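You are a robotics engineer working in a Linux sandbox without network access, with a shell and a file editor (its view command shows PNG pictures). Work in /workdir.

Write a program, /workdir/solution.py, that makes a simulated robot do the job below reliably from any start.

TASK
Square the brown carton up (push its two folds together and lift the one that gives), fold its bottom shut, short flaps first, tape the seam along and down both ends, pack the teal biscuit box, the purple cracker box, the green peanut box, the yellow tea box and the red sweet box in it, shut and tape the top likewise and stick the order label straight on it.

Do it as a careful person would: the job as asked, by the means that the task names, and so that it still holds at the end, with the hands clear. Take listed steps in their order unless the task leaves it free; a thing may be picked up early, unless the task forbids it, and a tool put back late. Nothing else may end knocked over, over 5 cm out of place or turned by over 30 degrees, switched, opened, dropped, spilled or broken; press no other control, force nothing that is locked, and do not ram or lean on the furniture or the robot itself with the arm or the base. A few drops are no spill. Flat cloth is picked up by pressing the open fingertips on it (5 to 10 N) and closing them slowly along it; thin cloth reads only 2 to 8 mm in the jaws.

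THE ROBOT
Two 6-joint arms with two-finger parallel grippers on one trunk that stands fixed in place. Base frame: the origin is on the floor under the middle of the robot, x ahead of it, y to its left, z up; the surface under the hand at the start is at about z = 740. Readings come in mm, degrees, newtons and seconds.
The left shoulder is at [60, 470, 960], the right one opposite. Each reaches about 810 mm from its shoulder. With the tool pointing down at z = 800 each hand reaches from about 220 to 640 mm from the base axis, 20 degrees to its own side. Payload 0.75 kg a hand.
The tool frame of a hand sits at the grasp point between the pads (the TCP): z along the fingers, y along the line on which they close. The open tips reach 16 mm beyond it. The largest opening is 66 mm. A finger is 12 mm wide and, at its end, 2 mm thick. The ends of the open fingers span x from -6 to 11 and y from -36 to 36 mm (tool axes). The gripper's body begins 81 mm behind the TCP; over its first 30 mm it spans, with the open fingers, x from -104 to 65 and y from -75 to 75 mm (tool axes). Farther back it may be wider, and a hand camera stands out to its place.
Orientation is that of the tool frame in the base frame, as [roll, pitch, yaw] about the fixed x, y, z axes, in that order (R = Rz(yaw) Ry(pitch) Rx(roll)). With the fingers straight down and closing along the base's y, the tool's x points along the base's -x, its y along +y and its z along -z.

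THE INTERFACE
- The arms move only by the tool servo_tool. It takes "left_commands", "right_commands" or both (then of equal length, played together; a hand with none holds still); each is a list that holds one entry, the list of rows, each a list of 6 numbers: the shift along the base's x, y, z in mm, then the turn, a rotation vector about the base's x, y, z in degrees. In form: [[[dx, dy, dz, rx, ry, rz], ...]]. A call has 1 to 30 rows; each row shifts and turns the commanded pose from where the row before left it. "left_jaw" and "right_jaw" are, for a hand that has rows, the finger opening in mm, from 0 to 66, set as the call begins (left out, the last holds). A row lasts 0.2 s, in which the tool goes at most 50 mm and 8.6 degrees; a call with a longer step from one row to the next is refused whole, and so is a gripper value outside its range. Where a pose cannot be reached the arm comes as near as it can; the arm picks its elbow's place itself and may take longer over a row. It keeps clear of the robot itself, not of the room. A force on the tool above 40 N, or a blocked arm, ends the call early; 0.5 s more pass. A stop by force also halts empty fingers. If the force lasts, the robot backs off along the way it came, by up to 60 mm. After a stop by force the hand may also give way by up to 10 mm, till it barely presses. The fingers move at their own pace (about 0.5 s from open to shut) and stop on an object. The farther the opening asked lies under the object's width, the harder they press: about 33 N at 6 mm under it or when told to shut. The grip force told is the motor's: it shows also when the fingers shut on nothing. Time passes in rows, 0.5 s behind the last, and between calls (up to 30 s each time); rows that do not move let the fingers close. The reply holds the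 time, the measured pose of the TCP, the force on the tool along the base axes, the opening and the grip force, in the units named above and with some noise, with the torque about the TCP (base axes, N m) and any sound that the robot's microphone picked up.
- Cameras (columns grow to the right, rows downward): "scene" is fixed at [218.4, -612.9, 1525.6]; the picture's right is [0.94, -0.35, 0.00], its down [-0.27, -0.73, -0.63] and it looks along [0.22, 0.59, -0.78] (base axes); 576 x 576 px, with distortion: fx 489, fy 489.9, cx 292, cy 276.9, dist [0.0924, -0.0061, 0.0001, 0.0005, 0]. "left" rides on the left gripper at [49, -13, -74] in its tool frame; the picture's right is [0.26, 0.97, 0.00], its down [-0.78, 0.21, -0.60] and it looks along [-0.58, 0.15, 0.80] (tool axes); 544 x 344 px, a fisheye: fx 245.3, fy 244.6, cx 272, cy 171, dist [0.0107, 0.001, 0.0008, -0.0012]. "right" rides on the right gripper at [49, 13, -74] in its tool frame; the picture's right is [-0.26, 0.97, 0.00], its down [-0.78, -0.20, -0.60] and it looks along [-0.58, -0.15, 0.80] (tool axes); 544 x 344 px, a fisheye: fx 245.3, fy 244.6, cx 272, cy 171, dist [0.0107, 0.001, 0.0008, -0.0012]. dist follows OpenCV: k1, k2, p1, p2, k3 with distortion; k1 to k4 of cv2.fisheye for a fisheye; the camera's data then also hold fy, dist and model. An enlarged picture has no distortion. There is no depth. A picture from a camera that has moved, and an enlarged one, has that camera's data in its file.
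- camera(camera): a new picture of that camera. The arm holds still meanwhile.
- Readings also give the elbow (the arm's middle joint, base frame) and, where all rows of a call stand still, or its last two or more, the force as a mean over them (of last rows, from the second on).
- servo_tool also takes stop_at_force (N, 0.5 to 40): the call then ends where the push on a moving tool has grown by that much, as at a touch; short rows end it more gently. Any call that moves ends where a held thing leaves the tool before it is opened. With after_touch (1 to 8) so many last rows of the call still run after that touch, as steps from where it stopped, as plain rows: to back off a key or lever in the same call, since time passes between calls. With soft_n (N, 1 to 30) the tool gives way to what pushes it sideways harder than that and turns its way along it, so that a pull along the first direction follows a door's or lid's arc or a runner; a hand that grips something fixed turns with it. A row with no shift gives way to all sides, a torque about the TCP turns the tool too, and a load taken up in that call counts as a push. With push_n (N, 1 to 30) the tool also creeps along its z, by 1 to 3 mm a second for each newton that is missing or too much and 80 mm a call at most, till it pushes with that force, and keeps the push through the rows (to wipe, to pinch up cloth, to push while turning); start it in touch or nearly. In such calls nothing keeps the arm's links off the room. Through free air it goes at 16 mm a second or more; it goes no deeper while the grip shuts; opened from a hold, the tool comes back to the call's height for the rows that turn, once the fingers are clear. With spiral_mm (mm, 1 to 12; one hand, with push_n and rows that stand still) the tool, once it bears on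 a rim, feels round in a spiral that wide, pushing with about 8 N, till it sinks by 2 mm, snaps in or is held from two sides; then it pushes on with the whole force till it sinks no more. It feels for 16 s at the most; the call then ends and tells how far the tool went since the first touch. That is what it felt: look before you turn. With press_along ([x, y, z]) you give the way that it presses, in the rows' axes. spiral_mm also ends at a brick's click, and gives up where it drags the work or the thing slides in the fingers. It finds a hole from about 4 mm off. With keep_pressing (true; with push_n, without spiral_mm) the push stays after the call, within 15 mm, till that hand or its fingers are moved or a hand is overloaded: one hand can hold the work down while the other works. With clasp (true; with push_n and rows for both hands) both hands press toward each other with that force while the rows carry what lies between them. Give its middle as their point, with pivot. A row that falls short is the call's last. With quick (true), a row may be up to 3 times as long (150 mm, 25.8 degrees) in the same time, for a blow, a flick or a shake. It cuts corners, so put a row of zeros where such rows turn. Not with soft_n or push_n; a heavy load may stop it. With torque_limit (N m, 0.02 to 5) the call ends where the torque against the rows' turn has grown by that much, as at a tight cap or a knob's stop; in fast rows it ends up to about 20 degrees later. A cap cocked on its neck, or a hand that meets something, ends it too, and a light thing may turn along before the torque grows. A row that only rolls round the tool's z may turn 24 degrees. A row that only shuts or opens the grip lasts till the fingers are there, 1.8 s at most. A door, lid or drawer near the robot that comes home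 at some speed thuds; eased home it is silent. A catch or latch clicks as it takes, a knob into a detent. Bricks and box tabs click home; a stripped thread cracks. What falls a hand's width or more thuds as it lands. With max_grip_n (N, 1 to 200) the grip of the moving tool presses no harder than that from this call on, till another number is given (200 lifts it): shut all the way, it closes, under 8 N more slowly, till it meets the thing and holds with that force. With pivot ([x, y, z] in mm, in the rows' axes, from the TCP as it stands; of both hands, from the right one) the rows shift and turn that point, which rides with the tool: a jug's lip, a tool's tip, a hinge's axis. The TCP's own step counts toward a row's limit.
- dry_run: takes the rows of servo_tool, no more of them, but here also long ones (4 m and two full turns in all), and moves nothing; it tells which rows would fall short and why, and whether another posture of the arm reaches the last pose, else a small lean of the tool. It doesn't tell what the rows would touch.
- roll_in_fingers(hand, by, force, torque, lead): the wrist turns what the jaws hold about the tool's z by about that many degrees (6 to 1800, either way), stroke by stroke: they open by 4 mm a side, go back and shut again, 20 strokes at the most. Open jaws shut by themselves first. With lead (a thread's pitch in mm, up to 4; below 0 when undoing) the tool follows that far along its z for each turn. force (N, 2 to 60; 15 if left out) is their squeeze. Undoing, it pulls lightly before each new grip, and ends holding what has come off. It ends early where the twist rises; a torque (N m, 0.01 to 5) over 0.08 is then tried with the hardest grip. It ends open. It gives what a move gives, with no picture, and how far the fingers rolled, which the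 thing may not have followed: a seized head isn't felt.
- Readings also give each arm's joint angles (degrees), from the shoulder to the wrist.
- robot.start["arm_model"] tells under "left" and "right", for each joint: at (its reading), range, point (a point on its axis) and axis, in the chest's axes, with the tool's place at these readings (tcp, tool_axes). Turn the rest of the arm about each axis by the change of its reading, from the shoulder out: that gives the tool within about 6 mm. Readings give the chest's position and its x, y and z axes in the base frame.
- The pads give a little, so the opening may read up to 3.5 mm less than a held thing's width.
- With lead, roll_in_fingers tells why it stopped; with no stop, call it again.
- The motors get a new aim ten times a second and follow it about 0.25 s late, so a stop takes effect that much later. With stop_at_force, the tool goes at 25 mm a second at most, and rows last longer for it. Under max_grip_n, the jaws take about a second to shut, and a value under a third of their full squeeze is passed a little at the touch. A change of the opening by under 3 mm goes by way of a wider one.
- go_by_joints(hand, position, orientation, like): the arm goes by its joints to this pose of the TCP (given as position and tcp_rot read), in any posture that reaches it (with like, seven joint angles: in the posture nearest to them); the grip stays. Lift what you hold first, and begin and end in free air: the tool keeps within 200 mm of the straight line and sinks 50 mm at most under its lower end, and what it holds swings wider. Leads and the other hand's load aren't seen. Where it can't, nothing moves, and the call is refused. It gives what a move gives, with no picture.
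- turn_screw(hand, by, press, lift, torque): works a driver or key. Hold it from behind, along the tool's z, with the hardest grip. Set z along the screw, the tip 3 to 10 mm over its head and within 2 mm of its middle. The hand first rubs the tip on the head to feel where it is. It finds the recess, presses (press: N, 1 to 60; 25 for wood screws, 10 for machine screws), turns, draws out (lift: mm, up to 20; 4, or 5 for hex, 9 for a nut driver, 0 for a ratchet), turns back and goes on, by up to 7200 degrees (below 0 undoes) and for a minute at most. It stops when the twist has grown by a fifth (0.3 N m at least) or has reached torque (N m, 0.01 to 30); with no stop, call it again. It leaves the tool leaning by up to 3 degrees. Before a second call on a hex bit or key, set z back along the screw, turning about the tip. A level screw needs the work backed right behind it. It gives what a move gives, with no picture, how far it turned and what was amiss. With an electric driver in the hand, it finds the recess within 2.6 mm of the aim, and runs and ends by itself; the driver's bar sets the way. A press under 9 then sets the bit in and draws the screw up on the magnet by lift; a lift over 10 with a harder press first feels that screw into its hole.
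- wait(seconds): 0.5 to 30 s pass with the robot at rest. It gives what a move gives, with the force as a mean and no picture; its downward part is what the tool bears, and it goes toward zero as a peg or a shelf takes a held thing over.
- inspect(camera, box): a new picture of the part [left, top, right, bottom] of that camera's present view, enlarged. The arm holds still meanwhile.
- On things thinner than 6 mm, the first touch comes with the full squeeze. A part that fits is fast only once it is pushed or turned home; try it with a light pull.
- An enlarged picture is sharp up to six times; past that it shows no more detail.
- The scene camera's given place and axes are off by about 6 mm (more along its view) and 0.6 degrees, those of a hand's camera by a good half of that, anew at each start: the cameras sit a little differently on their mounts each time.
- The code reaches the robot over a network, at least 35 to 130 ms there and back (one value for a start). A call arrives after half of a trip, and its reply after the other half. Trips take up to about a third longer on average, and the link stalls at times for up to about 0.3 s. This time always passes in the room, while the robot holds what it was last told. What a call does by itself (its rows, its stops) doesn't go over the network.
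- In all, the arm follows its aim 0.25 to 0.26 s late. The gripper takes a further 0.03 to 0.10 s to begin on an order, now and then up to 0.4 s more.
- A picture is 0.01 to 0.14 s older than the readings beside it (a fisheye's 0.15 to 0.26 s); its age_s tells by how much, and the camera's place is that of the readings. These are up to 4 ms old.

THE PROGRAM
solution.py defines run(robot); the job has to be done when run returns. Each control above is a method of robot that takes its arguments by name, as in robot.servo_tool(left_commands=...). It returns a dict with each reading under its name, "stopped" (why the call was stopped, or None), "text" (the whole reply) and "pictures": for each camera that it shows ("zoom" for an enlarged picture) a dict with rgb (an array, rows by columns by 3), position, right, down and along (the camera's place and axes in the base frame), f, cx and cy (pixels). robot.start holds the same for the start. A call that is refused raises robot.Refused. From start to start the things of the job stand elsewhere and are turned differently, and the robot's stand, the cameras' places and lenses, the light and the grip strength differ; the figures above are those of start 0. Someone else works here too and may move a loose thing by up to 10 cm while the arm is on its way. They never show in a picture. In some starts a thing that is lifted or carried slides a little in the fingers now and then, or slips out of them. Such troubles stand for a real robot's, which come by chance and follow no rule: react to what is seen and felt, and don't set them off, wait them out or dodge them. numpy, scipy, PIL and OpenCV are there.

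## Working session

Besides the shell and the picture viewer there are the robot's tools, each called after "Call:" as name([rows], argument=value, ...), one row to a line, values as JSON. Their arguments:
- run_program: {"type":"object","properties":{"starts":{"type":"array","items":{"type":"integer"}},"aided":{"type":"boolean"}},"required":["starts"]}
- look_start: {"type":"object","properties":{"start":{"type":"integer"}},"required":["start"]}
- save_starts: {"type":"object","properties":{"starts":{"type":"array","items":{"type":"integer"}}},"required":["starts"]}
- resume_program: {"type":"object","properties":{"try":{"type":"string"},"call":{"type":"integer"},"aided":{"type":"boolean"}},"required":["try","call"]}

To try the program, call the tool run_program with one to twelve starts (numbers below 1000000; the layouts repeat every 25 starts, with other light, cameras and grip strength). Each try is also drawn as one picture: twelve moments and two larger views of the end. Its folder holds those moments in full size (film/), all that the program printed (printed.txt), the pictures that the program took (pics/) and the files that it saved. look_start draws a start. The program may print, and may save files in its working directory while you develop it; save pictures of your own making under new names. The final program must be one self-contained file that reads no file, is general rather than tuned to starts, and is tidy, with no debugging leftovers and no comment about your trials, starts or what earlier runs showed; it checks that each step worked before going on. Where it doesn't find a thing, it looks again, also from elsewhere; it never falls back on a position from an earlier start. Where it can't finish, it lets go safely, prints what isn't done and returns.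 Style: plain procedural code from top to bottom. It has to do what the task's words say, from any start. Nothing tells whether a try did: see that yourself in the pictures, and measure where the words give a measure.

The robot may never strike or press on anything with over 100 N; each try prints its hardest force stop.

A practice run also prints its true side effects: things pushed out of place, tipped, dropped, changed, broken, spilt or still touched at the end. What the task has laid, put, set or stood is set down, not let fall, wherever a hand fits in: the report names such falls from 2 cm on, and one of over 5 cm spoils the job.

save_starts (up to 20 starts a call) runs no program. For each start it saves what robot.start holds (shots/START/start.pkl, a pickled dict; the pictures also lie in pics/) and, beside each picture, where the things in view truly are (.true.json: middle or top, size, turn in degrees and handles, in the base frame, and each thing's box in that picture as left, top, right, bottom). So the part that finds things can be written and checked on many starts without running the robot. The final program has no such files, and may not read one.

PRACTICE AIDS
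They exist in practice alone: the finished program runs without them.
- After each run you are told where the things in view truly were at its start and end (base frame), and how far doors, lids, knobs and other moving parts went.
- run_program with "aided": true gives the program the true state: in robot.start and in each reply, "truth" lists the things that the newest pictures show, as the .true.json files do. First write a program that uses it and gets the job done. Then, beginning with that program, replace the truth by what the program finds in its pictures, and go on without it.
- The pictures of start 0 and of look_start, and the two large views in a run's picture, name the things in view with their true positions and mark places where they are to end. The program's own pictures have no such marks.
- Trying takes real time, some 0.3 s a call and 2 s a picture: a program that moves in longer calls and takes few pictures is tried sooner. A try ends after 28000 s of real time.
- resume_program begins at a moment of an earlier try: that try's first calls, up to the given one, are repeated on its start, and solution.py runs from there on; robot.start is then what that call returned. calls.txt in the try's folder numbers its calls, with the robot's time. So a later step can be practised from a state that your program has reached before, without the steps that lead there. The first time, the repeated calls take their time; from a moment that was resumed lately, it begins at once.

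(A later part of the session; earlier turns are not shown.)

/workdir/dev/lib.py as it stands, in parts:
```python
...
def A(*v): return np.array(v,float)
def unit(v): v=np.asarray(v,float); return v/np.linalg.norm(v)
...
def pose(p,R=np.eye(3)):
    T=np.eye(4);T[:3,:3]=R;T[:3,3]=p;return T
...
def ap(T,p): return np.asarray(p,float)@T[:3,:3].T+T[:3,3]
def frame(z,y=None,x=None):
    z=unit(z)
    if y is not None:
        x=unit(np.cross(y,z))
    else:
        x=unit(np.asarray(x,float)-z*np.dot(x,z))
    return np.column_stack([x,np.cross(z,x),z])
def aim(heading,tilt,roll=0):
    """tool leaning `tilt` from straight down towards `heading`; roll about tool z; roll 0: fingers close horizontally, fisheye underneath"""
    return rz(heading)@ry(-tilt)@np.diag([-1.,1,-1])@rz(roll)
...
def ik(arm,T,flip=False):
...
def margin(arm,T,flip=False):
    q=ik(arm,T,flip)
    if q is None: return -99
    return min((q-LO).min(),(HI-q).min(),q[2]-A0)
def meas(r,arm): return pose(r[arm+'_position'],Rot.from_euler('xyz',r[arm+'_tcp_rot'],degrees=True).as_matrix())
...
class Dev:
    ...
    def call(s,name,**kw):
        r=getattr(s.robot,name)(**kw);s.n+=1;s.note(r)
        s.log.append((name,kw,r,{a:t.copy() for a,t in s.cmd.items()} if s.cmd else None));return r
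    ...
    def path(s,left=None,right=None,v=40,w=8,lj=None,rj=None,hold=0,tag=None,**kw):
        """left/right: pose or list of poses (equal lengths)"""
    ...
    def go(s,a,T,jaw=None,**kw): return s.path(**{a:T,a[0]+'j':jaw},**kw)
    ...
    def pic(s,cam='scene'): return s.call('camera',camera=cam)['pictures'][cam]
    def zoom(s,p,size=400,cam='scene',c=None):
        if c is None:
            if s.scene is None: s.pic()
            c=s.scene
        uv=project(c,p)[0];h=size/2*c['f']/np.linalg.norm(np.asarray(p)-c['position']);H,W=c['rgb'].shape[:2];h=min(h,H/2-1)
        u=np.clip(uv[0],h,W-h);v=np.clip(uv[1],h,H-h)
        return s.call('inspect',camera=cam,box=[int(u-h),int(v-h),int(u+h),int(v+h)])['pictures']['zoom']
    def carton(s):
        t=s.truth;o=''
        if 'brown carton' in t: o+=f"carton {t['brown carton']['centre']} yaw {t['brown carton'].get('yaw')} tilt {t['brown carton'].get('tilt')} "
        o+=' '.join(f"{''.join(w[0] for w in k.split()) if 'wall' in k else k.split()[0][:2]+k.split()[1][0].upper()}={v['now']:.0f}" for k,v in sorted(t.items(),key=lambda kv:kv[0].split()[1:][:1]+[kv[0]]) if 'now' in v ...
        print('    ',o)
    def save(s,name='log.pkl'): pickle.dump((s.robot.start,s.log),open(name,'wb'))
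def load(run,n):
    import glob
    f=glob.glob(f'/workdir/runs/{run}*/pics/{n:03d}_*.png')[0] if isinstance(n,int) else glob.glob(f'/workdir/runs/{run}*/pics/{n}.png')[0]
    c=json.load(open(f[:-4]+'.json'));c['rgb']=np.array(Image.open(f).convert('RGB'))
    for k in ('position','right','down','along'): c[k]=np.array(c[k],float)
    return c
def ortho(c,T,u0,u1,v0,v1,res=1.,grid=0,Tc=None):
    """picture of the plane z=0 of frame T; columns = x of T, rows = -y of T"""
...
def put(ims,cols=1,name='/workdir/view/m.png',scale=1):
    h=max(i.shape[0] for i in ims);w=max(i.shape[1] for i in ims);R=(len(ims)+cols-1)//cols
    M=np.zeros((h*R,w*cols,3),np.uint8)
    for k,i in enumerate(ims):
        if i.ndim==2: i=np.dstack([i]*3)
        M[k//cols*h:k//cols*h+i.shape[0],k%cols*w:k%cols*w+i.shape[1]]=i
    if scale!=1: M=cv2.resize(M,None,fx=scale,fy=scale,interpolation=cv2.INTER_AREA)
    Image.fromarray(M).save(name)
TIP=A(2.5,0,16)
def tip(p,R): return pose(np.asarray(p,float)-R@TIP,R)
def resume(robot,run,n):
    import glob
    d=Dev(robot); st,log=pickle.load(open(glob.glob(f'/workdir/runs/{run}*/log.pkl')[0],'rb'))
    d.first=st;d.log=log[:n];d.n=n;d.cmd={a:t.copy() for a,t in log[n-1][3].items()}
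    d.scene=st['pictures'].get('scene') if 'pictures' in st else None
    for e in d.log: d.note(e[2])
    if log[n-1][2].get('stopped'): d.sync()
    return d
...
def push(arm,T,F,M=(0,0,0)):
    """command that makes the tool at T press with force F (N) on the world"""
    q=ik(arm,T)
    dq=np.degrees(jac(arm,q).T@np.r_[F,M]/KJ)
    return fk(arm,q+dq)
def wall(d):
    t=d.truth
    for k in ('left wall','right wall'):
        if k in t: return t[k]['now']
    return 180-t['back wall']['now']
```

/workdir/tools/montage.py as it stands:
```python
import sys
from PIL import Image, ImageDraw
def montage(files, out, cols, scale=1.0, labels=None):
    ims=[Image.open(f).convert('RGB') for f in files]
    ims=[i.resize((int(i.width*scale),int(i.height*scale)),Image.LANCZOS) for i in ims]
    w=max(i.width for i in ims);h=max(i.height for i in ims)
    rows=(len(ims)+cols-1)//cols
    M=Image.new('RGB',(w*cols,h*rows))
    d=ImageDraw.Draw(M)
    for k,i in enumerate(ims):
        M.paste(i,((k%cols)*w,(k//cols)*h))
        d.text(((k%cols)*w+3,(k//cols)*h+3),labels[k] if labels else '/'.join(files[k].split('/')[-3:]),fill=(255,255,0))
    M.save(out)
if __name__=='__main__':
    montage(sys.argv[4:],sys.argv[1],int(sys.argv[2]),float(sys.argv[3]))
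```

View /workdir/view/m.png

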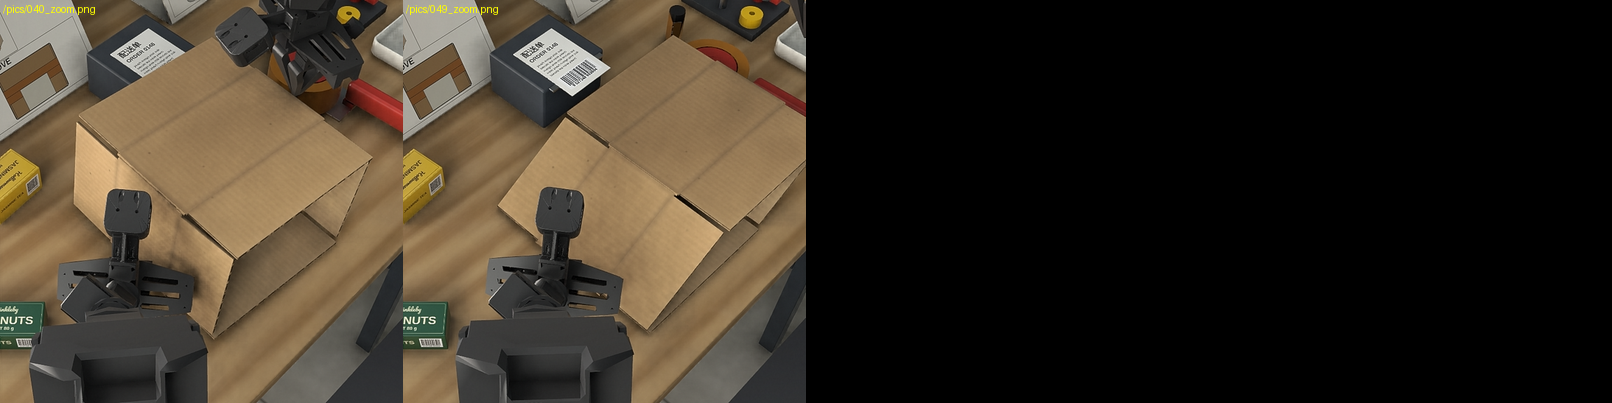

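```bash
cd /workdir; cat > solution.py <<'E'
import sys;sys.path.insert(0,'/workdir/dev')
from lib import *
def run(robot):
    d=resume(robot,'015',37)
    yB=-161
    def P(th,o=58): t=np.radians(th);return A(436,yB-150*np.cos(t)+o,747+150*np.sin(t))
    def far(p,tl=30,w=66):
        R=aim(90,tl,90)
        s=np.sign(R[1,1]);return pose(p-R@(TIP+A(0,s*w/2,0)),R)
    d.path(right=far(P(39,25)+A(0,0,30)),rj=66)
    d.path(right=[far(P(39,25)+A(0,0,2)),far(P(39,70)+A(0,0,2))],v=10,tag='hook');d.carton()
    for th,f,o in ((50,(0,3,-2),68),(62,(0,3,-3),62),(75,(0,3,-5),58),(85,(0,2,-7),58)):
        d.path(right=push('right',far(P(th,o)),A(*f)),v=10,hold=1,tag=th);d.carton()
        if wall(d)<th-15: d.zoom(A(434,-25,800),500);return
    d.path(left=[tip(A(400,150,800),aim(-60,45)),tip(A(350,330,950),aim(-60,20))]);d.carton()
    for th,tl in ((100,30),(115,30),(130,25),(145,20),(160,15),(172,10)):
        d.path(right=push('right',far(P(th),tl),A(0,1,-7)),v=12,hold=1);d.carton()
    d.zoom(A(434,-25,800),500);d.save()
    if wall(d)<100: return
    for th,tl in ((150,20),(130,25),(110,30),(90,30)):
        d.path(right=push('right',far(P(th),tl),A(0,0,-3)),v=15);d.carton()
    d.path(right=far(P(90)+A(0,0,80)));d.carton()
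    d.call('wait',seconds=5);d.zoom(A(434,-25,800),500);d.carton()
    d.save()
E
cat > tools/last.py <<'E'
import sys,glob,subprocess
# montage of the last n pictures of the newest (or named) run
n=int(sys.argv[1]);cols=sys.argv[2];sc=sys.argv[3];run=sys.argv[4] if len(sys.argv)>4 else sorted(glob.glob('/workdir/runs/*'))[-1].split('/')[-1]
f=sorted(glob.glob(f'/workdir/runs/{run}*/pics/*.png'))[-n:]
subprocess.run(['python','/workdir/tools/montage.py','/workdir/view/m.png',cols,sc]+f)
E
```

```text
(no output)
```

Call:
resume_program(try="015_start2", call=37, aided=true)

```text
start 2: the program ran to its end; ended at 90 s after 7 calls; force stops 0; side effects: order box right is still touched; order box back is still touched; order box left is still touched; picture: runs/017_start2/film.png
truly, at the start (base frame, mm): brown carton middle [434.0, 50.0, 742.0], turned -90.0 degrees; teal biscuit box middle [359.0, 225.0, 758.0], turned 2.0 degrees; brown carton inside top [384.0, 50.0, 818.0], turned -90.0 degrees; purple cracker box middle [319.0, 326.0, 760.0], turned 175.0 degrees; green peanut box middle [509.0, 253.0, 757.0], turned -135.0 degrees; yellow tea box middle [667.0, 123.0, 761.0], turned 96.0 degrees; red sweet box middle [606.0, 313.0, 753.0], turned -93.0 degrees; order label middle [649.0, -145.0, 815.0], turned -90.0 degrees; brown carton back bottom flap middle [340.0, -100.0, 751.0], turned to 0.0 degrees (shut 90.0, open 0.0); brown carton front bottom flap middle [340.0, 50.0, 742.0], turned to 0.0 degrees (shut 90.0, open 0.0); brown carton back wall middle [434.0, -100.0, 751.0], turned to 178.0 degrees (shut 90.0, open 0.0); brown carton left bottom flap middle [344.0, 85.0, 748.0], turned to 0.0 degrees (shut 90.0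, open 0.0); brown carton left wall middle [434.0, 85.0, 748.0], turned to 2.0 degrees (shut 90.0, open 0.0); brown carton back top flap middle [528.0, -100.0, 751.0], turned to 0.0 degrees (shut 90.0, open 0.0); brown carton front top flap middle [528.0, 50.0, 742.0], turned to 0.0 degrees (shut 90.0, open 0.0); brown carton left top flap middle [524.0, 85.0, 748.0], turned to 0.0 degrees (shut 90.0, open 0.0)
truly, at the end (base frame, mm): brown carton middle [450.0, -42.0, 748.0], turned -88.0 degrees; purple cracker box middle [319.0, 326.0, 760.0], turned 175.0 degrees; green peanut box middle [509.0, 253.0, 757.0], turned -135.0 degrees; yellow tea box middle [667.0, 123.0, 761.0], turned 96.0 degrees; red sweet box middle [606.0, 313.0, 753.0], turned -93.0 degrees; order label middle [649.0, -145.0, 815.0], turned -90.0 degrees; brown carton right wall middle [457.0, -185.0, 819.0], turned to 65.0 degrees (shut 90.0, open 0.0); brown carton left wall middle [450.0, 39.0, 817.0], turned to 65.0 degrees (shut 90.0, open 0.0); brown carton back wall middle [456.0, -103.0, 888.0], turned to 115.0 degrees (shut 90.0, open 0.0); brown carton right bottom flap middle [367.0, -187.0, 821.0], turned to -0.0 degrees (shut 90.0, open 0.0); brown carton left bottom flap middle [360.0, 35.0, 820.0], turned to 1.4 degrees (shut 90.0, open 0.0); brown carton back bottom flap middle [362.0, -106.0, 891.0], turned to 0.0 degrees (shut 90.0, open 0.0); brown carton left top flap middle [539.0, 42.0, 815.0], turned to 0.0 degrees (shut 90.0, open 0.0); brown carton right top flap middle [546.0, -182.0, 816.0], turned to -0.0 degrees (shut 90.0, open 0.0); brown carton back top flap middle [550.0, -101.0, 885.0], turned to 0.0 degrees (shut 90.0, open 0.0); brown carton front bottom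 flap middle [356.0, -45.0, 750.0], turned to 0.1 degrees (shut 90.0, open 0.0)
truly, parts that move: brown carton back bottom flap turns from 90 (shut) to 0 (open) degrees: 0 at the start, 0 to 0 on the way, 0 at the end; brown carton front bottom flap turns from 90 (shut) to 0 (open) degrees: 0 at the start, 0 to 0.1 on the way, 0.1 at the end; brown carton back wall turns from 90 (shut) to 0 (open) degrees: 178 at the start, 115 to 178 on the way, 115 at the end; brown carton left bottom flap turns from 90 (shut) to 0 (open) degrees: 0 at the start, 0 to 1.4 on the way, 1.4 at the end; brown carton left wall turns from 90 (shut) to 0 (open) degrees: 2 at the start, 2 to 65 on the way, 65 at the end; brown carton back top flap turns from 90 (shut) to 0 (open) degrees: 0 at the start, 0 to 0 on the way, 0 at the end; brown carton front top flap turns from 90 (shut) to 0 (open) degrees: 0 at the start, 0 to 0 on the way, 0 at the end; brown carton left top flap turns from 90 (shut) to 0 (open) degrees: 0 at the start, 0 to 0 on the way, 0 at the end
[39] hook t=84.1 |R p[ 434.5 -247.1  844.1] e[-4.  -2.9  3.3] er[ 0.6  0.4 -0.3] F[-6.9 -2.6  2.5] w65.8
     carton [438.0, -51.0, 744.0] yaw -90.0 tilt 1 baB=0 leB=1 riB=-0 baT=0 leT=0 bw=141 lw=39
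[40] 50 t=85.6 |R p[ 436.7 -232.8  853.8] e[  3.3 -14.   -4. ] er[ 0.1  1.  -2. ] F[-0.3 -5.8 -1.4] w66.0
     carton [441.0, -48.0, 744.0] yaw -90.0 tilt 1 baB=0 leB=1 riB=-0 baT=0 leT=0 bw=135 lw=45
[41] 62 t=87.0 |R p[ 436.3 -213.7  870.5] e[  3.8 -14.5  -3.4] er[ 0.6  0.7 -2.2] F[-1.6 -5.3 -0.2] w66.0
     carton [441.0, -48.0, 744.0] yaw -90.0 tilt 1 baB=0 frB=0 leB=1 riB=-0 baT=0 leT=0 bw=125 lw=55
[42] 75 t=88.3 |R p[ 442.6 -194.6  886.4] e[ 11.5 -22.    3.3] er[ 0.5 -0.5 -2.3] F[ -6.6 -13.8   5. ] w66.2
     carton [444.0, -47.0, 746.0] yaw -89.0 tilt 0 baB=0 frB=0 leB=1 riB=-0 baT=0 leT=0 bw=117 lw=63
[43] 85 t=89.7 |R p[ 453.5 -184.2  892.1] e[ 22.1 -33.7   8.5] er[ 0.3 -1.6 -3.1] F[ -7.3 -18.6  10.3] w66.2
     carton [450.0, -42.0, 748.0] yaw -88.0 tilt 2 baB=0 frB=0 leB=1 riB=-0 baT=0 leT=0 bw=115 lw=65
```

```bash
cd /workdir; python tools/last.py 1 1 1; cp view/m.png view/a.png; python tools/montage.py view/m.png 2 1 view/a.png runs/017_start2/film/$(ls runs/017_start2/film | tail -1)
```

```text
(no output)
```

View /workdir/view/m.png

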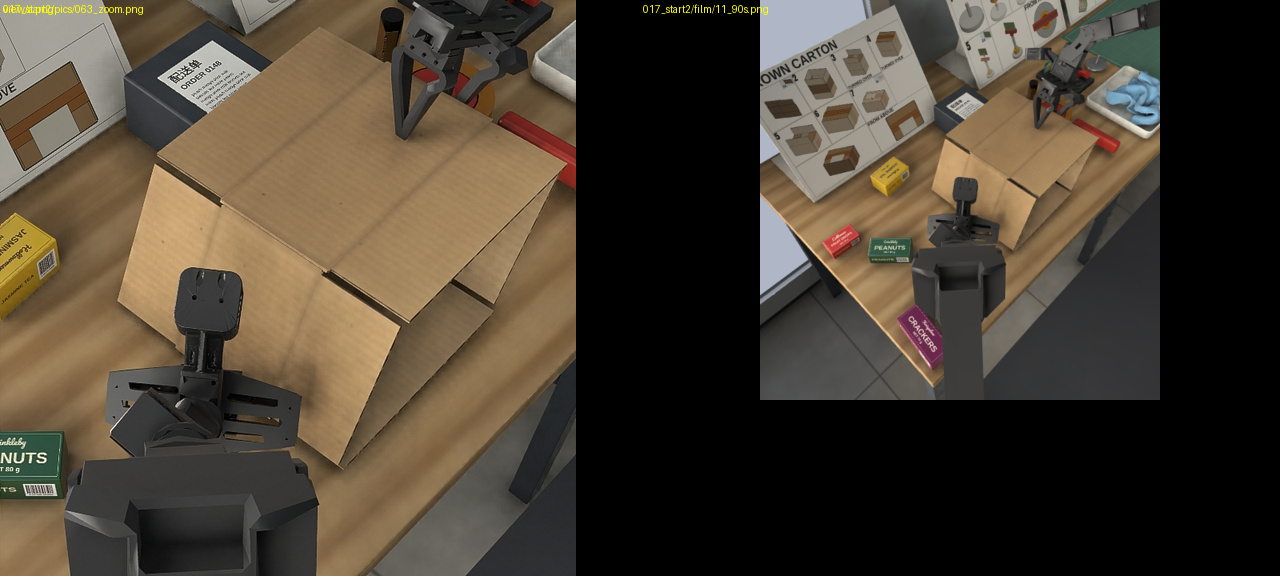

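```bash
cd /workdir; cat > solution.py <<'E'
import sys;sys.path.insert(0,'/workdir/dev')
from lib import *
def run(robot):
    d=resume(robot,'015',37)
    yB=-158
    def P(th,o=58): t=np.radians(th);return A(436,yB-150*np.cos(t)+o,747+150*np.sin(t))
    def far(p,tl=30,w=66):
        R=aim(90,tl,90)
        s=np.sign(R[1,1]);return pose(p-R@(TIP+A(0,s*w/2,0)),R)
    d.path(right=far(P(39,25)+A(0,0,30)),rj=66)
    d.path(right=[far(P(39,25)+A(0,0,2)),far(P(39,70)+A(0,0,2))],v=10);d.carton()
    for th,f,o,tl in ((50,(0,3,-2),72,30),(62,(0,3,-3),70,20),(70,(0,3,-6),68,8),(76,(0,3,-7),68,-8),(85,(0,2,-7),68,-8)):
        d.path(right=push('right',far(P(th,o),tl),A(*f)),v=10,w=4,hold=1,tag=th);d.carton();d.save()
        if wall(d)<th-17: d.zoom(A(434,-25,800),500);return
    d.path(left=[tip(A(400,150,800),aim(-60,45)),tip(A(350,330,950),aim(-60,20))]);d.carton()
    for th in (100,115,130,145,160,172):
        d.path(right=push('right',far(P(th,68),-8),A(0,1,-7)),v=12,hold=1);d.carton()
    d.zoom(A(434,-25,800),500);d.save()
    if wall(d)<100: return
    for th in (150,130,110,90):
        d.path(right=push('right',far(P(th,68),-8),A(0,0,-3)),v=15);d.carton()
    d.path(right=far(P(90)+A(0,0,80),-8));d.carton()
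    d.call('wait',seconds=5);d.zoom(A(434,-25,800),500);d.carton()
    d.save()
E
```

```text
(no output)
```

Call:
resume_program(try="015_start2", call=37, aided=true)

```text
start 2: the program ran to its end; ended at 89 s after 6 calls; force stops 0; side effects: order box right is still touched; order box back is still touched; order box left is still touched; picture: runs/018_start2/film.png
truly, at the start (base frame, mm): brown carton middle [434.0, 50.0, 742.0], turned -90.0 degrees; teal biscuit box middle [359.0, 225.0, 758.0], turned 2.0 degrees; brown carton inside top [384.0, 50.0, 818.0], turned -90.0 degrees; purple cracker box middle [319.0, 326.0, 760.0], turned 175.0 degrees; green peanut box middle [509.0, 253.0, 757.0], turned -135.0 degrees; yellow tea box middle [667.0, 123.0, 761.0], turned 96.0 degrees; red sweet box middle [606.0, 313.0, 753.0], turned -93.0 degrees; order label middle [649.0, -145.0, 815.0], turned -90.0 degrees; brown carton back bottom flap middle [340.0, -100.0, 751.0], turned to 0.0 degrees (shut 90.0, open 0.0); brown carton front bottom flap middle [340.0, 50.0, 742.0], turned to 0.0 degrees (shut 90.0, open 0.0); brown carton back wall middle [434.0, -100.0, 751.0], turned to 178.0 degrees (shut 90.0, open 0.0); brown carton left bottom flap middle [344.0, 85.0, 748.0], turned to 0.0 degrees (shut 90.0, open 0.0); brown carton left wall middle [434.0, 85.0, 748.0], turned to 2.0 degrees (shut 90.0, open 0.0); brown carton back top flap middle [528.0, -100.0, 751.0], turned to 0.0 degrees (shut 90.0, open 0.0); brown carton front top flap middle [528.0, 50.0, 742.0], turned to 0.0 degrees (shut 90.0, open 0.0); brown carton left top flap middle [524.0, 85.0, 748.0], turned to 0.0 degrees (shut 90.0, open 0.0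)
truly, at the end (base frame, mm): brown carton middle [450.0, -40.0, 770.0], turned -89.0 degrees; teal biscuit box middle [356.0, 227.0, 758.0], turned 3.0 degrees; brown carton inside top [400.0, -21.0, 844.0], turned -89.0 degrees; purple cracker box middle [319.0, 326.0, 760.0], turned 175.0 degrees; green peanut box middle [509.0, 253.0, 757.0], turned -135.0 degrees; yellow tea box middle [667.0, 123.0, 761.0], turned 96.0 degrees; red sweet box middle [606.0, 313.0, 753.0], turned -93.0 degrees; order label middle [649.0, -145.0, 815.0], turned -90.0 degrees; brown carton right wall middle [453.0, -181.0, 867.0], turned to 47.9 degrees (shut 90.0, open 0.0); brown carton left wall middle [448.0, 35.0, 811.0], turned to 48.0 degrees (shut 90.0, open 0.0); brown carton back wall middle [451.0, -106.0, 908.0], turned to 132.1 degrees (shut 90.0, open 0.0); brown carton right bottom flap middle [363.0, -183.0, 867.0], turned to 0.0 degrees (shut 90.0, open 0.0); brown carton left bottom flap middle [358.0, 33.0, 811.0], turned to 0.1 degrees (shut 90.0, open 0.0); brown carton back bottom flap middle [358.0, -108.0, 908.0], turned to 0.0 degrees (shut 90.0, open 0.0); brown carton right top flap middle [543.0, -179.0, 867.0], turned to -0.0 degrees (shut 90.0, open 0.0); brown carton left top flap middle [538.0, 37.0, 811.0], turned to 0.0 degrees (shut 90.0, open 0.0)
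truly, parts that move: brown carton back bottom flap turns from 90 (shut) to 0 (open) degrees: 0 at the start, 0 to 0 on the way, 0 at the end; brown carton front bottom flap turns from 90 (shut) to 0 (open) degrees: 0 at the start, 0 to 1.8 on the way, 1 at the end; brown carton back wall turns from 90 (shut) to 0 (open) degrees: 178 at the start, 128.3 to 178 on the way, 132.1 at the end; brown carton left bottom flap turns from 90 (shut) to 0 (open) degrees: 0 at the start, 0 to 1.4 on the way, 0.1 at the end; brown carton left wall turns from 90 (shut) to 0 (open) degrees: 2 at the start, 2 to 51.7 on the way, 48 at the end; brown carton back top flap turns from 90 (shut) to 0 (open) degrees: 0 at the start, 0 to 0 on the way, 0 at the end; brown carton front top flap turns from 90 (shut) to 0 (open) degrees: 0 at the start, 0 to 0 on the way, 0 at the end; brown carton left top flap turns from 90 (shut) to 0 (open) degrees: 0 at the start, 0 to 0 on the way, 0 at the end
     carton [438.0, -51.0, 744.0] yaw -90.0 tilt 1 baB=0 leB=1 riB=-0 baT=0 leT=0 bw=140 lw=40
[40] 50 t=85.6 |R p[ 438.9 -228.7  855.6] e[  5.6 -16.9  -2.2] er[ 0.2  0.8 -2.4] F[-1.9 -8.3  1.1] w66.0
     carton [442.0, -46.0, 744.0] yaw -90.0 tilt 1 baB=0 leB=1 riB=-0 baT=0 leT=0 bw=134 lw=46
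[41] 62 t=87.2 |R p[ 443.1 -201.6  896.1] e[ 10.6 -13.8  15.9] er[ 2.4 -1.7 -0.1] F[ -5.7 -13.9  13.1] w66.2
     carton [448.0, -45.0, 756.0] yaw -88.0 tilt 6 baB=0 frB=2 leB=1 riB=-0 baT=0 leT=0 bw=128 lw=52
[42] 70 t=88.7 |R p[ 446.6 -179.6  929.8] e[15.7 -9.9 38. ] er[ 5.  -3.  -0.9] F[-14.4 -21.3  28.1] w66.2
     carton [450.0, -40.0, 770.0] yaw -89.0 tilt 15 baB=0 frB=1 leB=0 riB=0 baT=0 leT=0 bw=132 lw=48
```

```bash
cd /workdir
cat > solution.py <<'E'
import sys;sys.path.insert(0,'/workdir/dev')
from lib import *
def run(robot):
    d=resume(robot,'015',30)
    def C(th,yA,r=146): t=np.radians(th);return A(432,yA-220-r*np.cos(t),742+r*np.sin(t))
    for i in range(4): d.call('wait',seconds=30)
    d.pic();d.carton()
    for th in (80,65,50,35):
        d.path(right=tip(C(th,50,155)+A(0,0,-12),aim(70,0)),v=8)
    d.path(right=tip(A(400,-330,930),aim(70,0)));d.zoom(A(434,-25,800),500);d.carton();d.save()
    th0=wall(d);yB=d.truth['brown carton']['centre'][1]-110 if 'brown carton' in d.truth else -161
    def P(th,o=30): t=np.radians(th);return A(436,yB-150*np.cos(t)+o,747+150*np.sin(t))
    R=aim(70,0)
    d.path(right=[tip(P(th0)+A(0,0,40),R),tip(P(th0)+A(0,0,6),R)],v=20)
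    def F(th,n=8,g=2): t=np.radians(th);return A(0,n*np.cos(t)+g*np.sin(t),-n*np.sin(t)+g*np.cos(t))
    for th in np.linspace(th0,85,5):
        d.path(right=push('right',tip(P(th),R),F(th)),v=8,hold=1,tag=round(th));d.carton();d.save()
        if wall(d)<th-17: return
    d.path(left=[tip(A(400,150,800),aim(-60,45)),tip(A(350,330,950),aim(-60,20))]);d.carton()
    for th in (100,115,130,145,160,172):
        d.path(right=push('right',tip(P(th),R),A(0,1,-7)),v=12,hold=1);d.carton()
    d.zoom(A(434,-25,800),500);d.save()
    if wall(d)<100: return
    for th in (150,130,110,90):
        d.path(right=push('right',tip(P(th),R),A(0,0,-3)),v=15);d.carton()
    d.path(right=tip(P(90)+A(0,0,80),R));d.carton()
    d.call('wait',seconds=5);d.zoom(A(434,-25,800),500);d.carton()
    d.save()
E
```

```text
(no output)
```

Call:
resume_program(try="015_start2", call=30, aided=true)

```text
start 2: the program ran to its end; ended at 203 s after 15 calls; force stops 0; side effects: order box left is still touched; picture: runs/019_start2/film.png
truly, at the start (base frame, mm): brown carton middle [434.0, 50.0, 742.0], turned -90.0 degrees; teal biscuit box middle [359.0, 225.0, 758.0], turned 2.0 degrees; brown carton inside top [384.0, 50.0, 818.0], turned -90.0 degrees; purple cracker box middle [319.0, 326.0, 760.0], turned 175.0 degrees; green peanut box middle [509.0, 253.0, 757.0], turned -135.0 degrees; yellow tea box middle [667.0, 123.0, 761.0], turned 96.0 degrees; red sweet box middle [606.0, 313.0, 753.0], turned -93.0 degrees; order label middle [649.0, -145.0, 815.0], turned -90.0 degrees; brown carton back bottom flap middle [340.0, -100.0, 751.0], turned to 0.0 degrees (shut 90.0, open 0.0); brown carton front bottom flap middle [340.0, 50.0, 742.0], turned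 to 0.0 degrees (shut 90.0, open 0.0); brown carton back wall middle [434.0, -100.0, 751.0], turned to 178.0 degrees (shut 90.0, open 0.0); brown carton left bottom flap middle [344.0, 85.0, 748.0], turned to 0.0 degrees (shut 90.0, open 0.0); brown carton left wall middle [434.0, 85.0, 748.0], turned to 2.0 degrees (shut 90.0, open 0.0); brown carton back top flap middle [528.0, -100.0, 751.0], turned to 0.0 degrees (shut 90.0, open 0.0); brown carton front top flap middle [528.0, 50.0, 742.0], turned to 0.0 degrees (shut 90.0, open 0.0); brown carton left top flap middle [524.0, 85.0, 748.0], turned to 0.0 degrees (shut 90.0, open 0.0)
truly, at the end (base frame, mm): brown carton middle [439.0, -50.0, 744.0], turned -90.0 degrees; teal biscuit box middle [356.0, 227.0, 758.0], turned 3.0 degrees; brown carton inside top [390.0, -51.0, 820.0], turned -90.0 degrees; purple cracker box middle [319.0, 326.0, 760.0], turned 175.0 degrees; green peanut box middle [509.0, 253.0, 757.0], turned -135.0 degrees; yellow tea box middle [667.0, 123.0, 761.0], turned 96.0 degrees; red sweet box middle [606.0, 313.0, 753.0], turned -93.0 degrees; order label middle [649.0, -145.0, 815.0], turned -90.0 degrees; brown carton back wall middle [439.0, -163.0, 845.0], turned to 138.3 degrees (shut 90.0, open 0.0); brown carton left wall middle [439.0, 4.0, 798.0], turned to 41.7 degrees (shut 90.0, open 0.0); brown carton back bottom flap middle [345.0, -163.0, 845.0], turned to 0.0 degrees (shut 90.0, open 0.0); brown carton left bottom flap middle [350.0, 4.0, 797.0], turned to 1.4 degrees (shut 90.0, open 0.0); brown carton back top flap middle [533.0, -164.0, 845.0], turned to 0.0 degrees (shut 90.0, open 0.0); brown carton left top flap middle [529.0, 4.0, 798.0], turned to 0.0 degrees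 (shut 90.0, open 0.0); brown carton right bottom flap middle [349.0, -218.0, 791.0], turned to -0.0 degrees (shut 90.0, open 0.0); brown carton front bottom flap middle [346.0, -50.0, 744.0], turned to 0.1 degrees (shut 90.0, open 0.0)
truly, parts that move: brown carton back bottom flap turns from 90 (shut) to 0 (open) degrees: 0 at the start, 0 to 0 on the way, 0 at the end; brown carton front bottom flap turns from 90 (shut) to 0 (open) degrees: 0 at the start, 0 to 0.1 on the way, 0.1 at the end; brown carton back wall turns from 90 (shut) to 0 (open) degrees: 178 at the start, 89.6 to 178 on the way, 138.3 at the end; brown carton left bottom flap turns from 90 (shut) to 0 (open) degrees: 0 at the start, 0 to 5.5 on the way, 1.4 at the end; brown carton left wall turns from 90 (shut) to 0 (open) degrees: 2 at the start, 2 to 90.4 on the way, 41.7 at the end; brown carton back top flap turns from 90 (shut) to 0 (open) degrees: 0 at the start, 0 to 0 on the way, 0 at the end; brown carton front top flap turns from 90 (shut) to 0 (open) degrees: 0 at the start, 0 to 0 on the way, -0 at the end; brown carton left top flap turns from 90 (shut) to 0 (open) degrees: 0 at the start, 0 to 0 on the way, 0 at the end
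     carton [447.0, -39.0, 745.0] yaw -92.0 tilt 2 baB=0 frB=0 leB=4 riB=-0 baT=0 leT=0 riT=-0 bw=90 lw=90 rw=90
     carton [440.0, -50.0, 744.0] yaw -90.0 tilt 1 frB=0 leB=1 riB=-0 frT=-0 leT=0 bw=138 lw=42 rw=42
[43] 42 t=200.0 |R p[ 425.1 -222.3  864.1] e[-0.6 -2.6  3.6] er[ 0.6  1.3 -0.1] F[-0.1 -0.9  3. ] w0.0
     carton [439.0, -50.0, 744.0] yaw -90.0 tilt 1 baB=0 leB=1 riB=-0 baT=0 leT=0 riT=-0 bw=138 lw=42 rw=42
[44] 53 t=201.6 |R p[ 423.4 -205.6  878.5] e[-1.9 -3.9  0.9] er[0.6 1.4 0.2] F[-8.7 -5.7 -0.1] w0.0
     carton [439.0, -50.0, 744.0] yaw -90.0 tilt 1 baB=0 leB=1 riB=-0 baT=0 leT=0 riT=-0 bw=138 lw=42 rw=42
[45] 63 t=203.2 |R p[ 423.1 -185.3  892.4] e[-2.5 -4.1  2. ] er[0.5 1.3 0.3] F[-8.2 -6.3 -1.2] w0.0
     carton [439.0, -50.0, 744.0] yaw -90.0 tilt 1 baB=0 leB=1 riB=-0 baT=0 leT=0 riT=-0 bw=138 lw=42 rw=42
```

```bash
cd /workdir
cat > solution.py <<'E'
import sys;sys.path.insert(0,'/workdir/dev')
from lib import *
def run(robot):
    d=Dev(robot)
    d.path(left=tip(A(300,420,1000),aim(0,0)),right=tip(A(400,-250,950),aim(0,0)))
    c=d.pic();p=A(450,-60,900);v=unit(p-c['position']);print(c['position'],v)
    z=unit(np.cross(v,np.cross(A(0,0,-1),v)));print(z)
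    for R,j in ((frame(z,y=-v),0),(frame(z,x=v),40),(frame(z,x=v),0),(frame(z,y=v),0)):
        T=pose(p,R);print(ik('right',T))
        if margin('right',T)<3: continue
        d.go('right',T,jaw=j,hold=3,tag='')
        d.zoom(ap(T,A(0,0,-55)),240)
    d.save()
E
```

```text
(no output)
```

Call:
run_program(starts=[2])

```text
start 2: the program ran to its end; ended at 13 s after 10 calls; force stops 0; side effects: none; picture: runs/020_start2/film.png
truly, at the start (base frame, mm): brown carton middle [434.0, 50.0, 742.0], turned -90.0 degrees; teal biscuit box middle [359.0, 225.0, 758.0], turned 2.0 degrees; brown carton inside top [384.0, 50.0, 818.0], turned -90.0 degrees; purple cracker box middle [319.0, 326.0, 760.0], turned 175.0 degrees; green peanut box middle [509.0, 253.0, 757.0], turned -135.0 degrees; yellow tea box middle [667.0, 123.0, 761.0], turned 96.0 degrees; red sweet box middle [606.0, 313.0, 753.0], turned -93.0 degrees; order label middle [649.0, -145.0, 815.0], turned -90.0 degrees; brown carton back bottom flap middle [340.0, -100.0, 751.0], turned to 0.0 degrees (shut 90.0, open 0.0); brown carton front bottom flap middle [340.0, 50.0, 742.0], turned to 0.0 degrees (shut 90.0, open 0.0); brown carton back wall middle [434.0, -100.0, 751.0], turned to 178.0 degrees (shut 90.0, open 0.0); brown carton left bottom flap middle [344.0, 85.0, 748.0], turned to 0.0 degrees (shut 90.0, open 0.0); brown carton left wall middle [434.0, 85.0, 748.0], turned to 2.0 degrees (shut 90.0, open 0.0); brown carton back top flap middle [528.0, -100.0, 751.0], turned to 0.0 degrees (shut 90.0, open 0.0); brown carton front top flap middle [528.0, 50.0, 742.0], turned to 0.0 degrees (shut 90.0, open 0.0); brown carton left top flap middle [524.0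, 85.0, 748.0], turned to 0.0 degrees (shut 90.0, open 0.0)
truly, at the end (base frame, mm): brown carton middle [434.0, 50.0, 742.0], turned -90.0 degrees; teal biscuit box middle [359.0, 225.0, 758.0], turned 2.0 degrees; brown carton inside top [384.0, 50.0, 818.0], turned -90.0 degrees; purple cracker box middle [319.0, 326.0, 760.0], turned 175.0 degrees; green peanut box middle [509.0, 253.0, 757.0], turned -135.0 degrees; yellow tea box middle [667.0, 123.0, 761.0], turned 96.0 degrees; red sweet box middle [606.0, 313.0, 753.0], turned -93.0 degrees; order label middle [649.0, -145.0, 815.0], turned -90.0 degrees; brown carton back wall middle [434.0, -100.0, 751.0], turned to 178.0 degrees (shut 90.0, open 0.0); brown carton back top flap middle [528.0, -100.0, 751.0], turned to 0.0 degrees (shut 90.0, open 0.0); brown carton back bottom flap middle [340.0, -100.0, 751.0], turned to 0.0 degrees (shut 90.0, open 0.0); brown carton front top flap middle [528.0, 50.0, 742.0], turned to 0.0 degrees (shut 90.0, open 0.0); brown carton left wall middle [434.0, 85.0, 748.0], turned to 2.0 degrees (shut 90.0, open 0.0); brown carton front bottom flap middle [340.0, 50.0, 742.0], turned to 0.0 degrees (shut 90.0, open 0.0); brown carton left top flap middle [524.0, 85.0, 748.0], turned to 0.0 degrees (shut 90.0, open 0.0); brown carton left bottom flap middle [344.0, 85.0, 748.0], turned to 0.0 degrees (shut 90.0, open 0.0)
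truly, parts that move: brown carton back bottom flap turns from 90 (shut) to 0 (open) degrees: 0 at the start, 0 to 0 on the way, 0 at the end; brown carton front bottom flap turns from 90 (shut) to 0 (open) degrees: 0 at the start, 0 to 0 on the way, 0 at the end; brown carton back wall turns from 90 (shut) to 0 (open) degrees: 178 at the start, 178 to 178 on the way, 178 at the end; brown carton left bottom flap turns from 90 (shut) to 0 (open) degrees: 0 at the start, 0 to 0 on the way, 0 at the end; brown carton left wall turns from 90 (shut) to 0 (open) degrees: 2 at the start, 2 to 2 on the way, 2 at the end; brown carton back top flap turns from 90 (shut) to 0 (open) degrees: 0 at the start, 0 to 0 on the way, 0 at the end; brown carton front top flap turns from 90 (shut) to 0 (open) degrees: 0 at the start, 0 to 0 on the way, 0 at the end; brown carton left top flap turns from 90 (shut) to 0 (open) degrees: 0 at the start, 0 to 0 on the way, 0 at the end
[  69.8  458.4 1584.8] [ 0.4 -0.6 -0.7]
[-0.4  0.6 -0.7]
[ 31.6  49.7  54.2  46.9  83.9 -13.3]
[3]  t=4.6 |R p[447.8 -64.5 899.8] e[-2.2 -4.5 -0.2] er[-0.1  0.8 -0.8] F[-13.7  -8.2   1.1] w0.0
[  31.6   49.7   54.2   46.9   83.9 -103.3]
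[5]  t=8.2 |R p[449.5 -62.7 900.9] e[-0.5 -2.7  0.9] er[-0.6  1.6  0.7] F[-5.6 -2.8  1. ] w40.1
[  31.6   49.7   54.2   46.9   83.9 -103.3]
[7]  t=9.8 |R p[449.4 -62.8 900.7] e[-0.6 -2.8  0.7] er[-0.6  1.6  0.7] F[ 0.8 -0.3  1.1] w0.0
[ 31.6  49.7  54.2  46.9  83.9 166.7]
[9]  t=12.7 |R p[449.6 -61.4 902.2] e[-0.4 -1.4  2.2] er[ -8.8   9.8 -10. ] F[-11.5  -6.8   1.5] w0.0 >>right hand out of reach, approached as far as the arm can: row 11 (row 11: joint 6 at its end (1 is at the shoulder); short by 2.0 mm and 8.0 degrees)
```

```bash
cd /workdir; cat > /tmp/g.py <<'E'
import sys;sys.path.insert(0,'/workdir/dev')
from lib import *
st,log=pickle.load(open('runs/020_start2/log.pkl','rb'))
ims=[]
for i,(n,kw,r,c) in enumerate(log):
    if n=='inspect' and len(ims)<3:
        T=meas(log[i-1][2],'right');cam=r['pictures']['zoom']
        ax=0 if len(ims)==0 else 1
        F=pose(T[:3,3],frame(np.cross(T[:3,ax],-T[:3,2]),x=T[:3,ax]))
        ims.append(ortho(cam,F,-110,110,-40,150,0.45,20))
put(ims,3)
E
python /tmp/g.py
```

```text
(no output)
```

View /workdir/view/m.png

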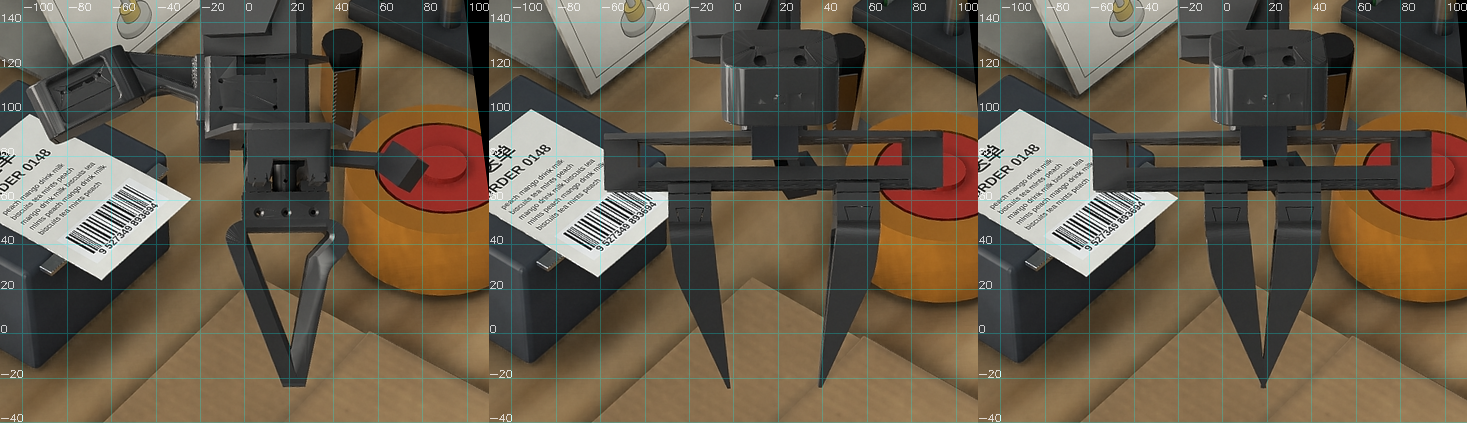

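```bash
cd /workdir
for r in 006 009 010; do echo "# $r"; tail -n +3 runs/${r}_start2/solution.py; done; cut -c1-250 runs/010_start2/printed.txt | head -12
```

```text
# 006
TIP=A(2.5,0,16)
def tip(p,R): return pose(np.asarray(p,float)-R@TIP,R)
def run(robot):
    d=Dev(robot)
    RL=aim(-60,20);RR=aim(70,15)
    d.path(left=tip(A(434,180,800),RL),right=tip(A(434,-228,800),RR),lj=0,rj=0,tag='above')
    d.pic();d.carton()
    d.path(left=tip(A(434,180,760),RL),right=tip(A(434,-228,760),RR),v=10,tag='above')
    for z in (752,746,740,735):
        d.path(left=tip(A(434,180,z),RL),right=tip(A(434,-228,z),RR),v=3,hold=2,tag=f'z{z}')
    d.zoom(A(434,-228,760),200);d.zoom(A(434,180,760),200)
    d.path(left=tip(A(434,180,742),RL),right=tip(A(434,-228,742),RR),v=3,hold=2,tag=f'z')
    for k in range(1,7):
        d.path(left=tip(A(434,180-5*k,742),RL),right=tip(A(434,-228+5*k,742),RR),v=3,hold=2,tag=f'in{k}');d.carton()
    d.zoom(A(434,-25,760),500);d.carton()
    d.save()
# 009
def run(robot):
    d=resume(robot,'006',10)
    RL=aim(-60,12);RR=aim(70,10)
    d.path(left=push('left',tip(A(436,178,742),RL),A(0,0,-5)),right=push('right',tip(A(436,-226,742),RR),A(0,0,-5)),v=8,hold=1,tag='dn')
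    d.path(left=push('left',tip(A(436,161,742),RL),A(0,0,-5)),right=push('right',tip(A(436,-211,742),RR),A(0,0,-5)),v=8,hold=1,tag='dn')
    for f,h in ((5,0),(10,0),(15,0),(20,0),(25,0),(25,20),(30,20),(34,20)):
        d.path(left=push('left',tip(A(436,161,742),RL),A(0,-f,-6)),right=push('right',tip(A(436,-211,742+h),RR),A(0,f,-5 if h==0 else 0)),v=8,hold=1,tag=f'f{f}');d.carton()
        if d.r['stopped']: break
    d.zoom(A(434,-25,760),500);d.zoom(A(434,-210,760),150)
    d.save()
# 010
def run(robot):
    d=resume(robot,'009',15)
    RL=aim(-60,12);RR=aim(70,10)
    for f,h in ((15,15),(15,25),(15,40),(17,40),(17,60)):
        d.path(left=push('left',tip(A(436,161,742),RL),A(0,-15,-10)),right=push('right',tip(A(436,-211,742+h),RR),A(0,f,0)),v=8,hold=1,tag=f'f{f}');d.carton()
        if d.r['stopped']: break
    d.zoom(A(434,-25,760),500);d.zoom(A(434,-210,780),150)
    d.save()
[16] f15 t=19.0 |L p[435.1 172.2 753.3] e[29.4 46.1 -0.2] er[0.6 0.3 5.2] F[ 1.7 18.6  9.1] w0.0 |R p[ 423.6 -213.4  760.7] e[  6.9 -43.4 -19.8] er[-2.4  4.  -3.2] F[  0.2 -17.4  -7.4] w0.0
     carton [436.0, 55.0, 742.0] yaw -92.0 tilt 0 baB=0 leB=0 riB=-0 leT=0 bw=177 lw=3 rw=3
[17] f15 t=20.1 |L p[435.1 172.  753.3] e[29.4 45.9 -0.2] er[0.6 0.3 5.2] F[-2.4 21.   6.5] w0.0 |R p[ 424.7 -212.4  772.2] e[  8.3 -42.4 -18.2] er[-2.2  3.7 -3.3] F[  1.1 -15.7  -6.9] w0.0
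     carton [436.0, 55.0, 742.0] yaw -92.0 tilt 0 baB=0 leB=0 riB=-0 leT=0 bw=173 lw=7 rw=7
[18] f15 t=21.4 |L p[434.4 170.8 753.4] e[28.7 44.7 -0.1] er[0.6 0.4 5.1] F[-5.8 22.8  8.2] w0.0 |R p[ 425.2 -210.7  789.5] e[  9.2 -40.8 -15.8] er[-2.1  3.3 -3.3] F[ -0.1 -16.1  -5.6] w0.0
     carton [436.0, 53.0, 742.0] yaw -92.0 tilt 0 baB=0 leB=0 riB=-0 leT=0 bw=166 lw=14 rw=14
[19] f17 t=22.4 |L p[434.4 170.7 753.4] e[28.7 44.6 -0.1] er[0.6 0.4 5.1] F[-4.7 22.1  8.1] w0.0 |R p[ 425.4 -210.3  790.8] e[ 12.4 -45.8 -15.4] er[-2.4  3.5 -3.6] F[ -2.4 -17.3  -4.5] w0.0
     carton [436.0, 53.0, 742.0] yaw -92.0 tilt 0 baB=0 leB=0 riB=-0 leT=0 bw=166 lw=14 rw=14
[20] f17 t=23.8 |L p[434.4 170.6 753.4] e[28.7 44.5 -0.1] er[0.6 0.4 5.1] F[-3.6 23.3  8.7] w0.0 |R p[ 425.9 -202.5  814.8] e[ 13.7 -38.  -11.1] er[-2.   2.8 -3.3] F[  0.8 -15.2  -2.6] w0.0
     carton [436.0, 53.0, 742.0] yaw -92.0 tilt 0 baB=0 leB=0 riB=-0 leT=0 bw=156 lw=24 rw=24
```

```bash
cd /workdir; cat > solution.py <<'E'
import sys;sys.path.insert(0,'/workdir/dev')
from lib import *
def run(robot):
    d=resume(robot,'010',20)
    def C(th,yB,r=150): t=np.radians(th);return A(434,yB-r*np.cos(t),745+r*np.sin(t))
    def at(c,R,back=12): return pose(c-R@A(-8,0,16-back),R)
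    for th,f,tl,tr in ((30,10,12,5),(40,7,20,0),(50,5,28,-8),(60,4,35,-16),(70,4,40,-22),(82,3,40,-25)):
        yB=-205+150*np.cos(np.radians(th));yA=yB+220
        d.path(left=push('left',tip(A(436,yA+5,742),aim(-75,tl)),A(0,-f,-4)),right=push('right',at(C(th,yB),aim(80,tr)),A(0,f,-f*th/60)),v=8,hold=1,tag=th if th in(60,82) else None);d.carton();d.save()
        if wall(d)<th-17: d.zoom(A(434,-25,800),500);return
    R=aim(80,-25)
    d.path(right=push('right',at(C(88,yB),R),A(0,3,-14)),v=8,hold=1,tag='press');d.carton()
    d.zoom(A(434,-75,820),500);d.save()
    d.path(left=[tip(A(400,130,800),aim(-60,40)),tip(A(350,330,950),aim(-60,20))]);d.carton()
    for th in (100,115,130,145,160,172):
        d.path(right=push('right',at(C(th,yB),R),A(0,1,-12)),v=12,hold=1,tag=th if th in(115,172) else None);d.carton()
        if wall(d)<th-25: d.zoom(A(434,-25,800),500);return
    d.zoom(A(434,-25,800),500);d.save()
    for th in (150,130,110,90):
        d.path(right=at(C(th,yB),R,5),v=15);d.carton()
    d.path(right=at(C(90,yB)+A(0,-40,60),R));d.carton()
    d.call('wait',seconds=5);d.zoom(A(434,-25,800),500);d.carton()
    d.save()
E
```

```text
(no output)
```

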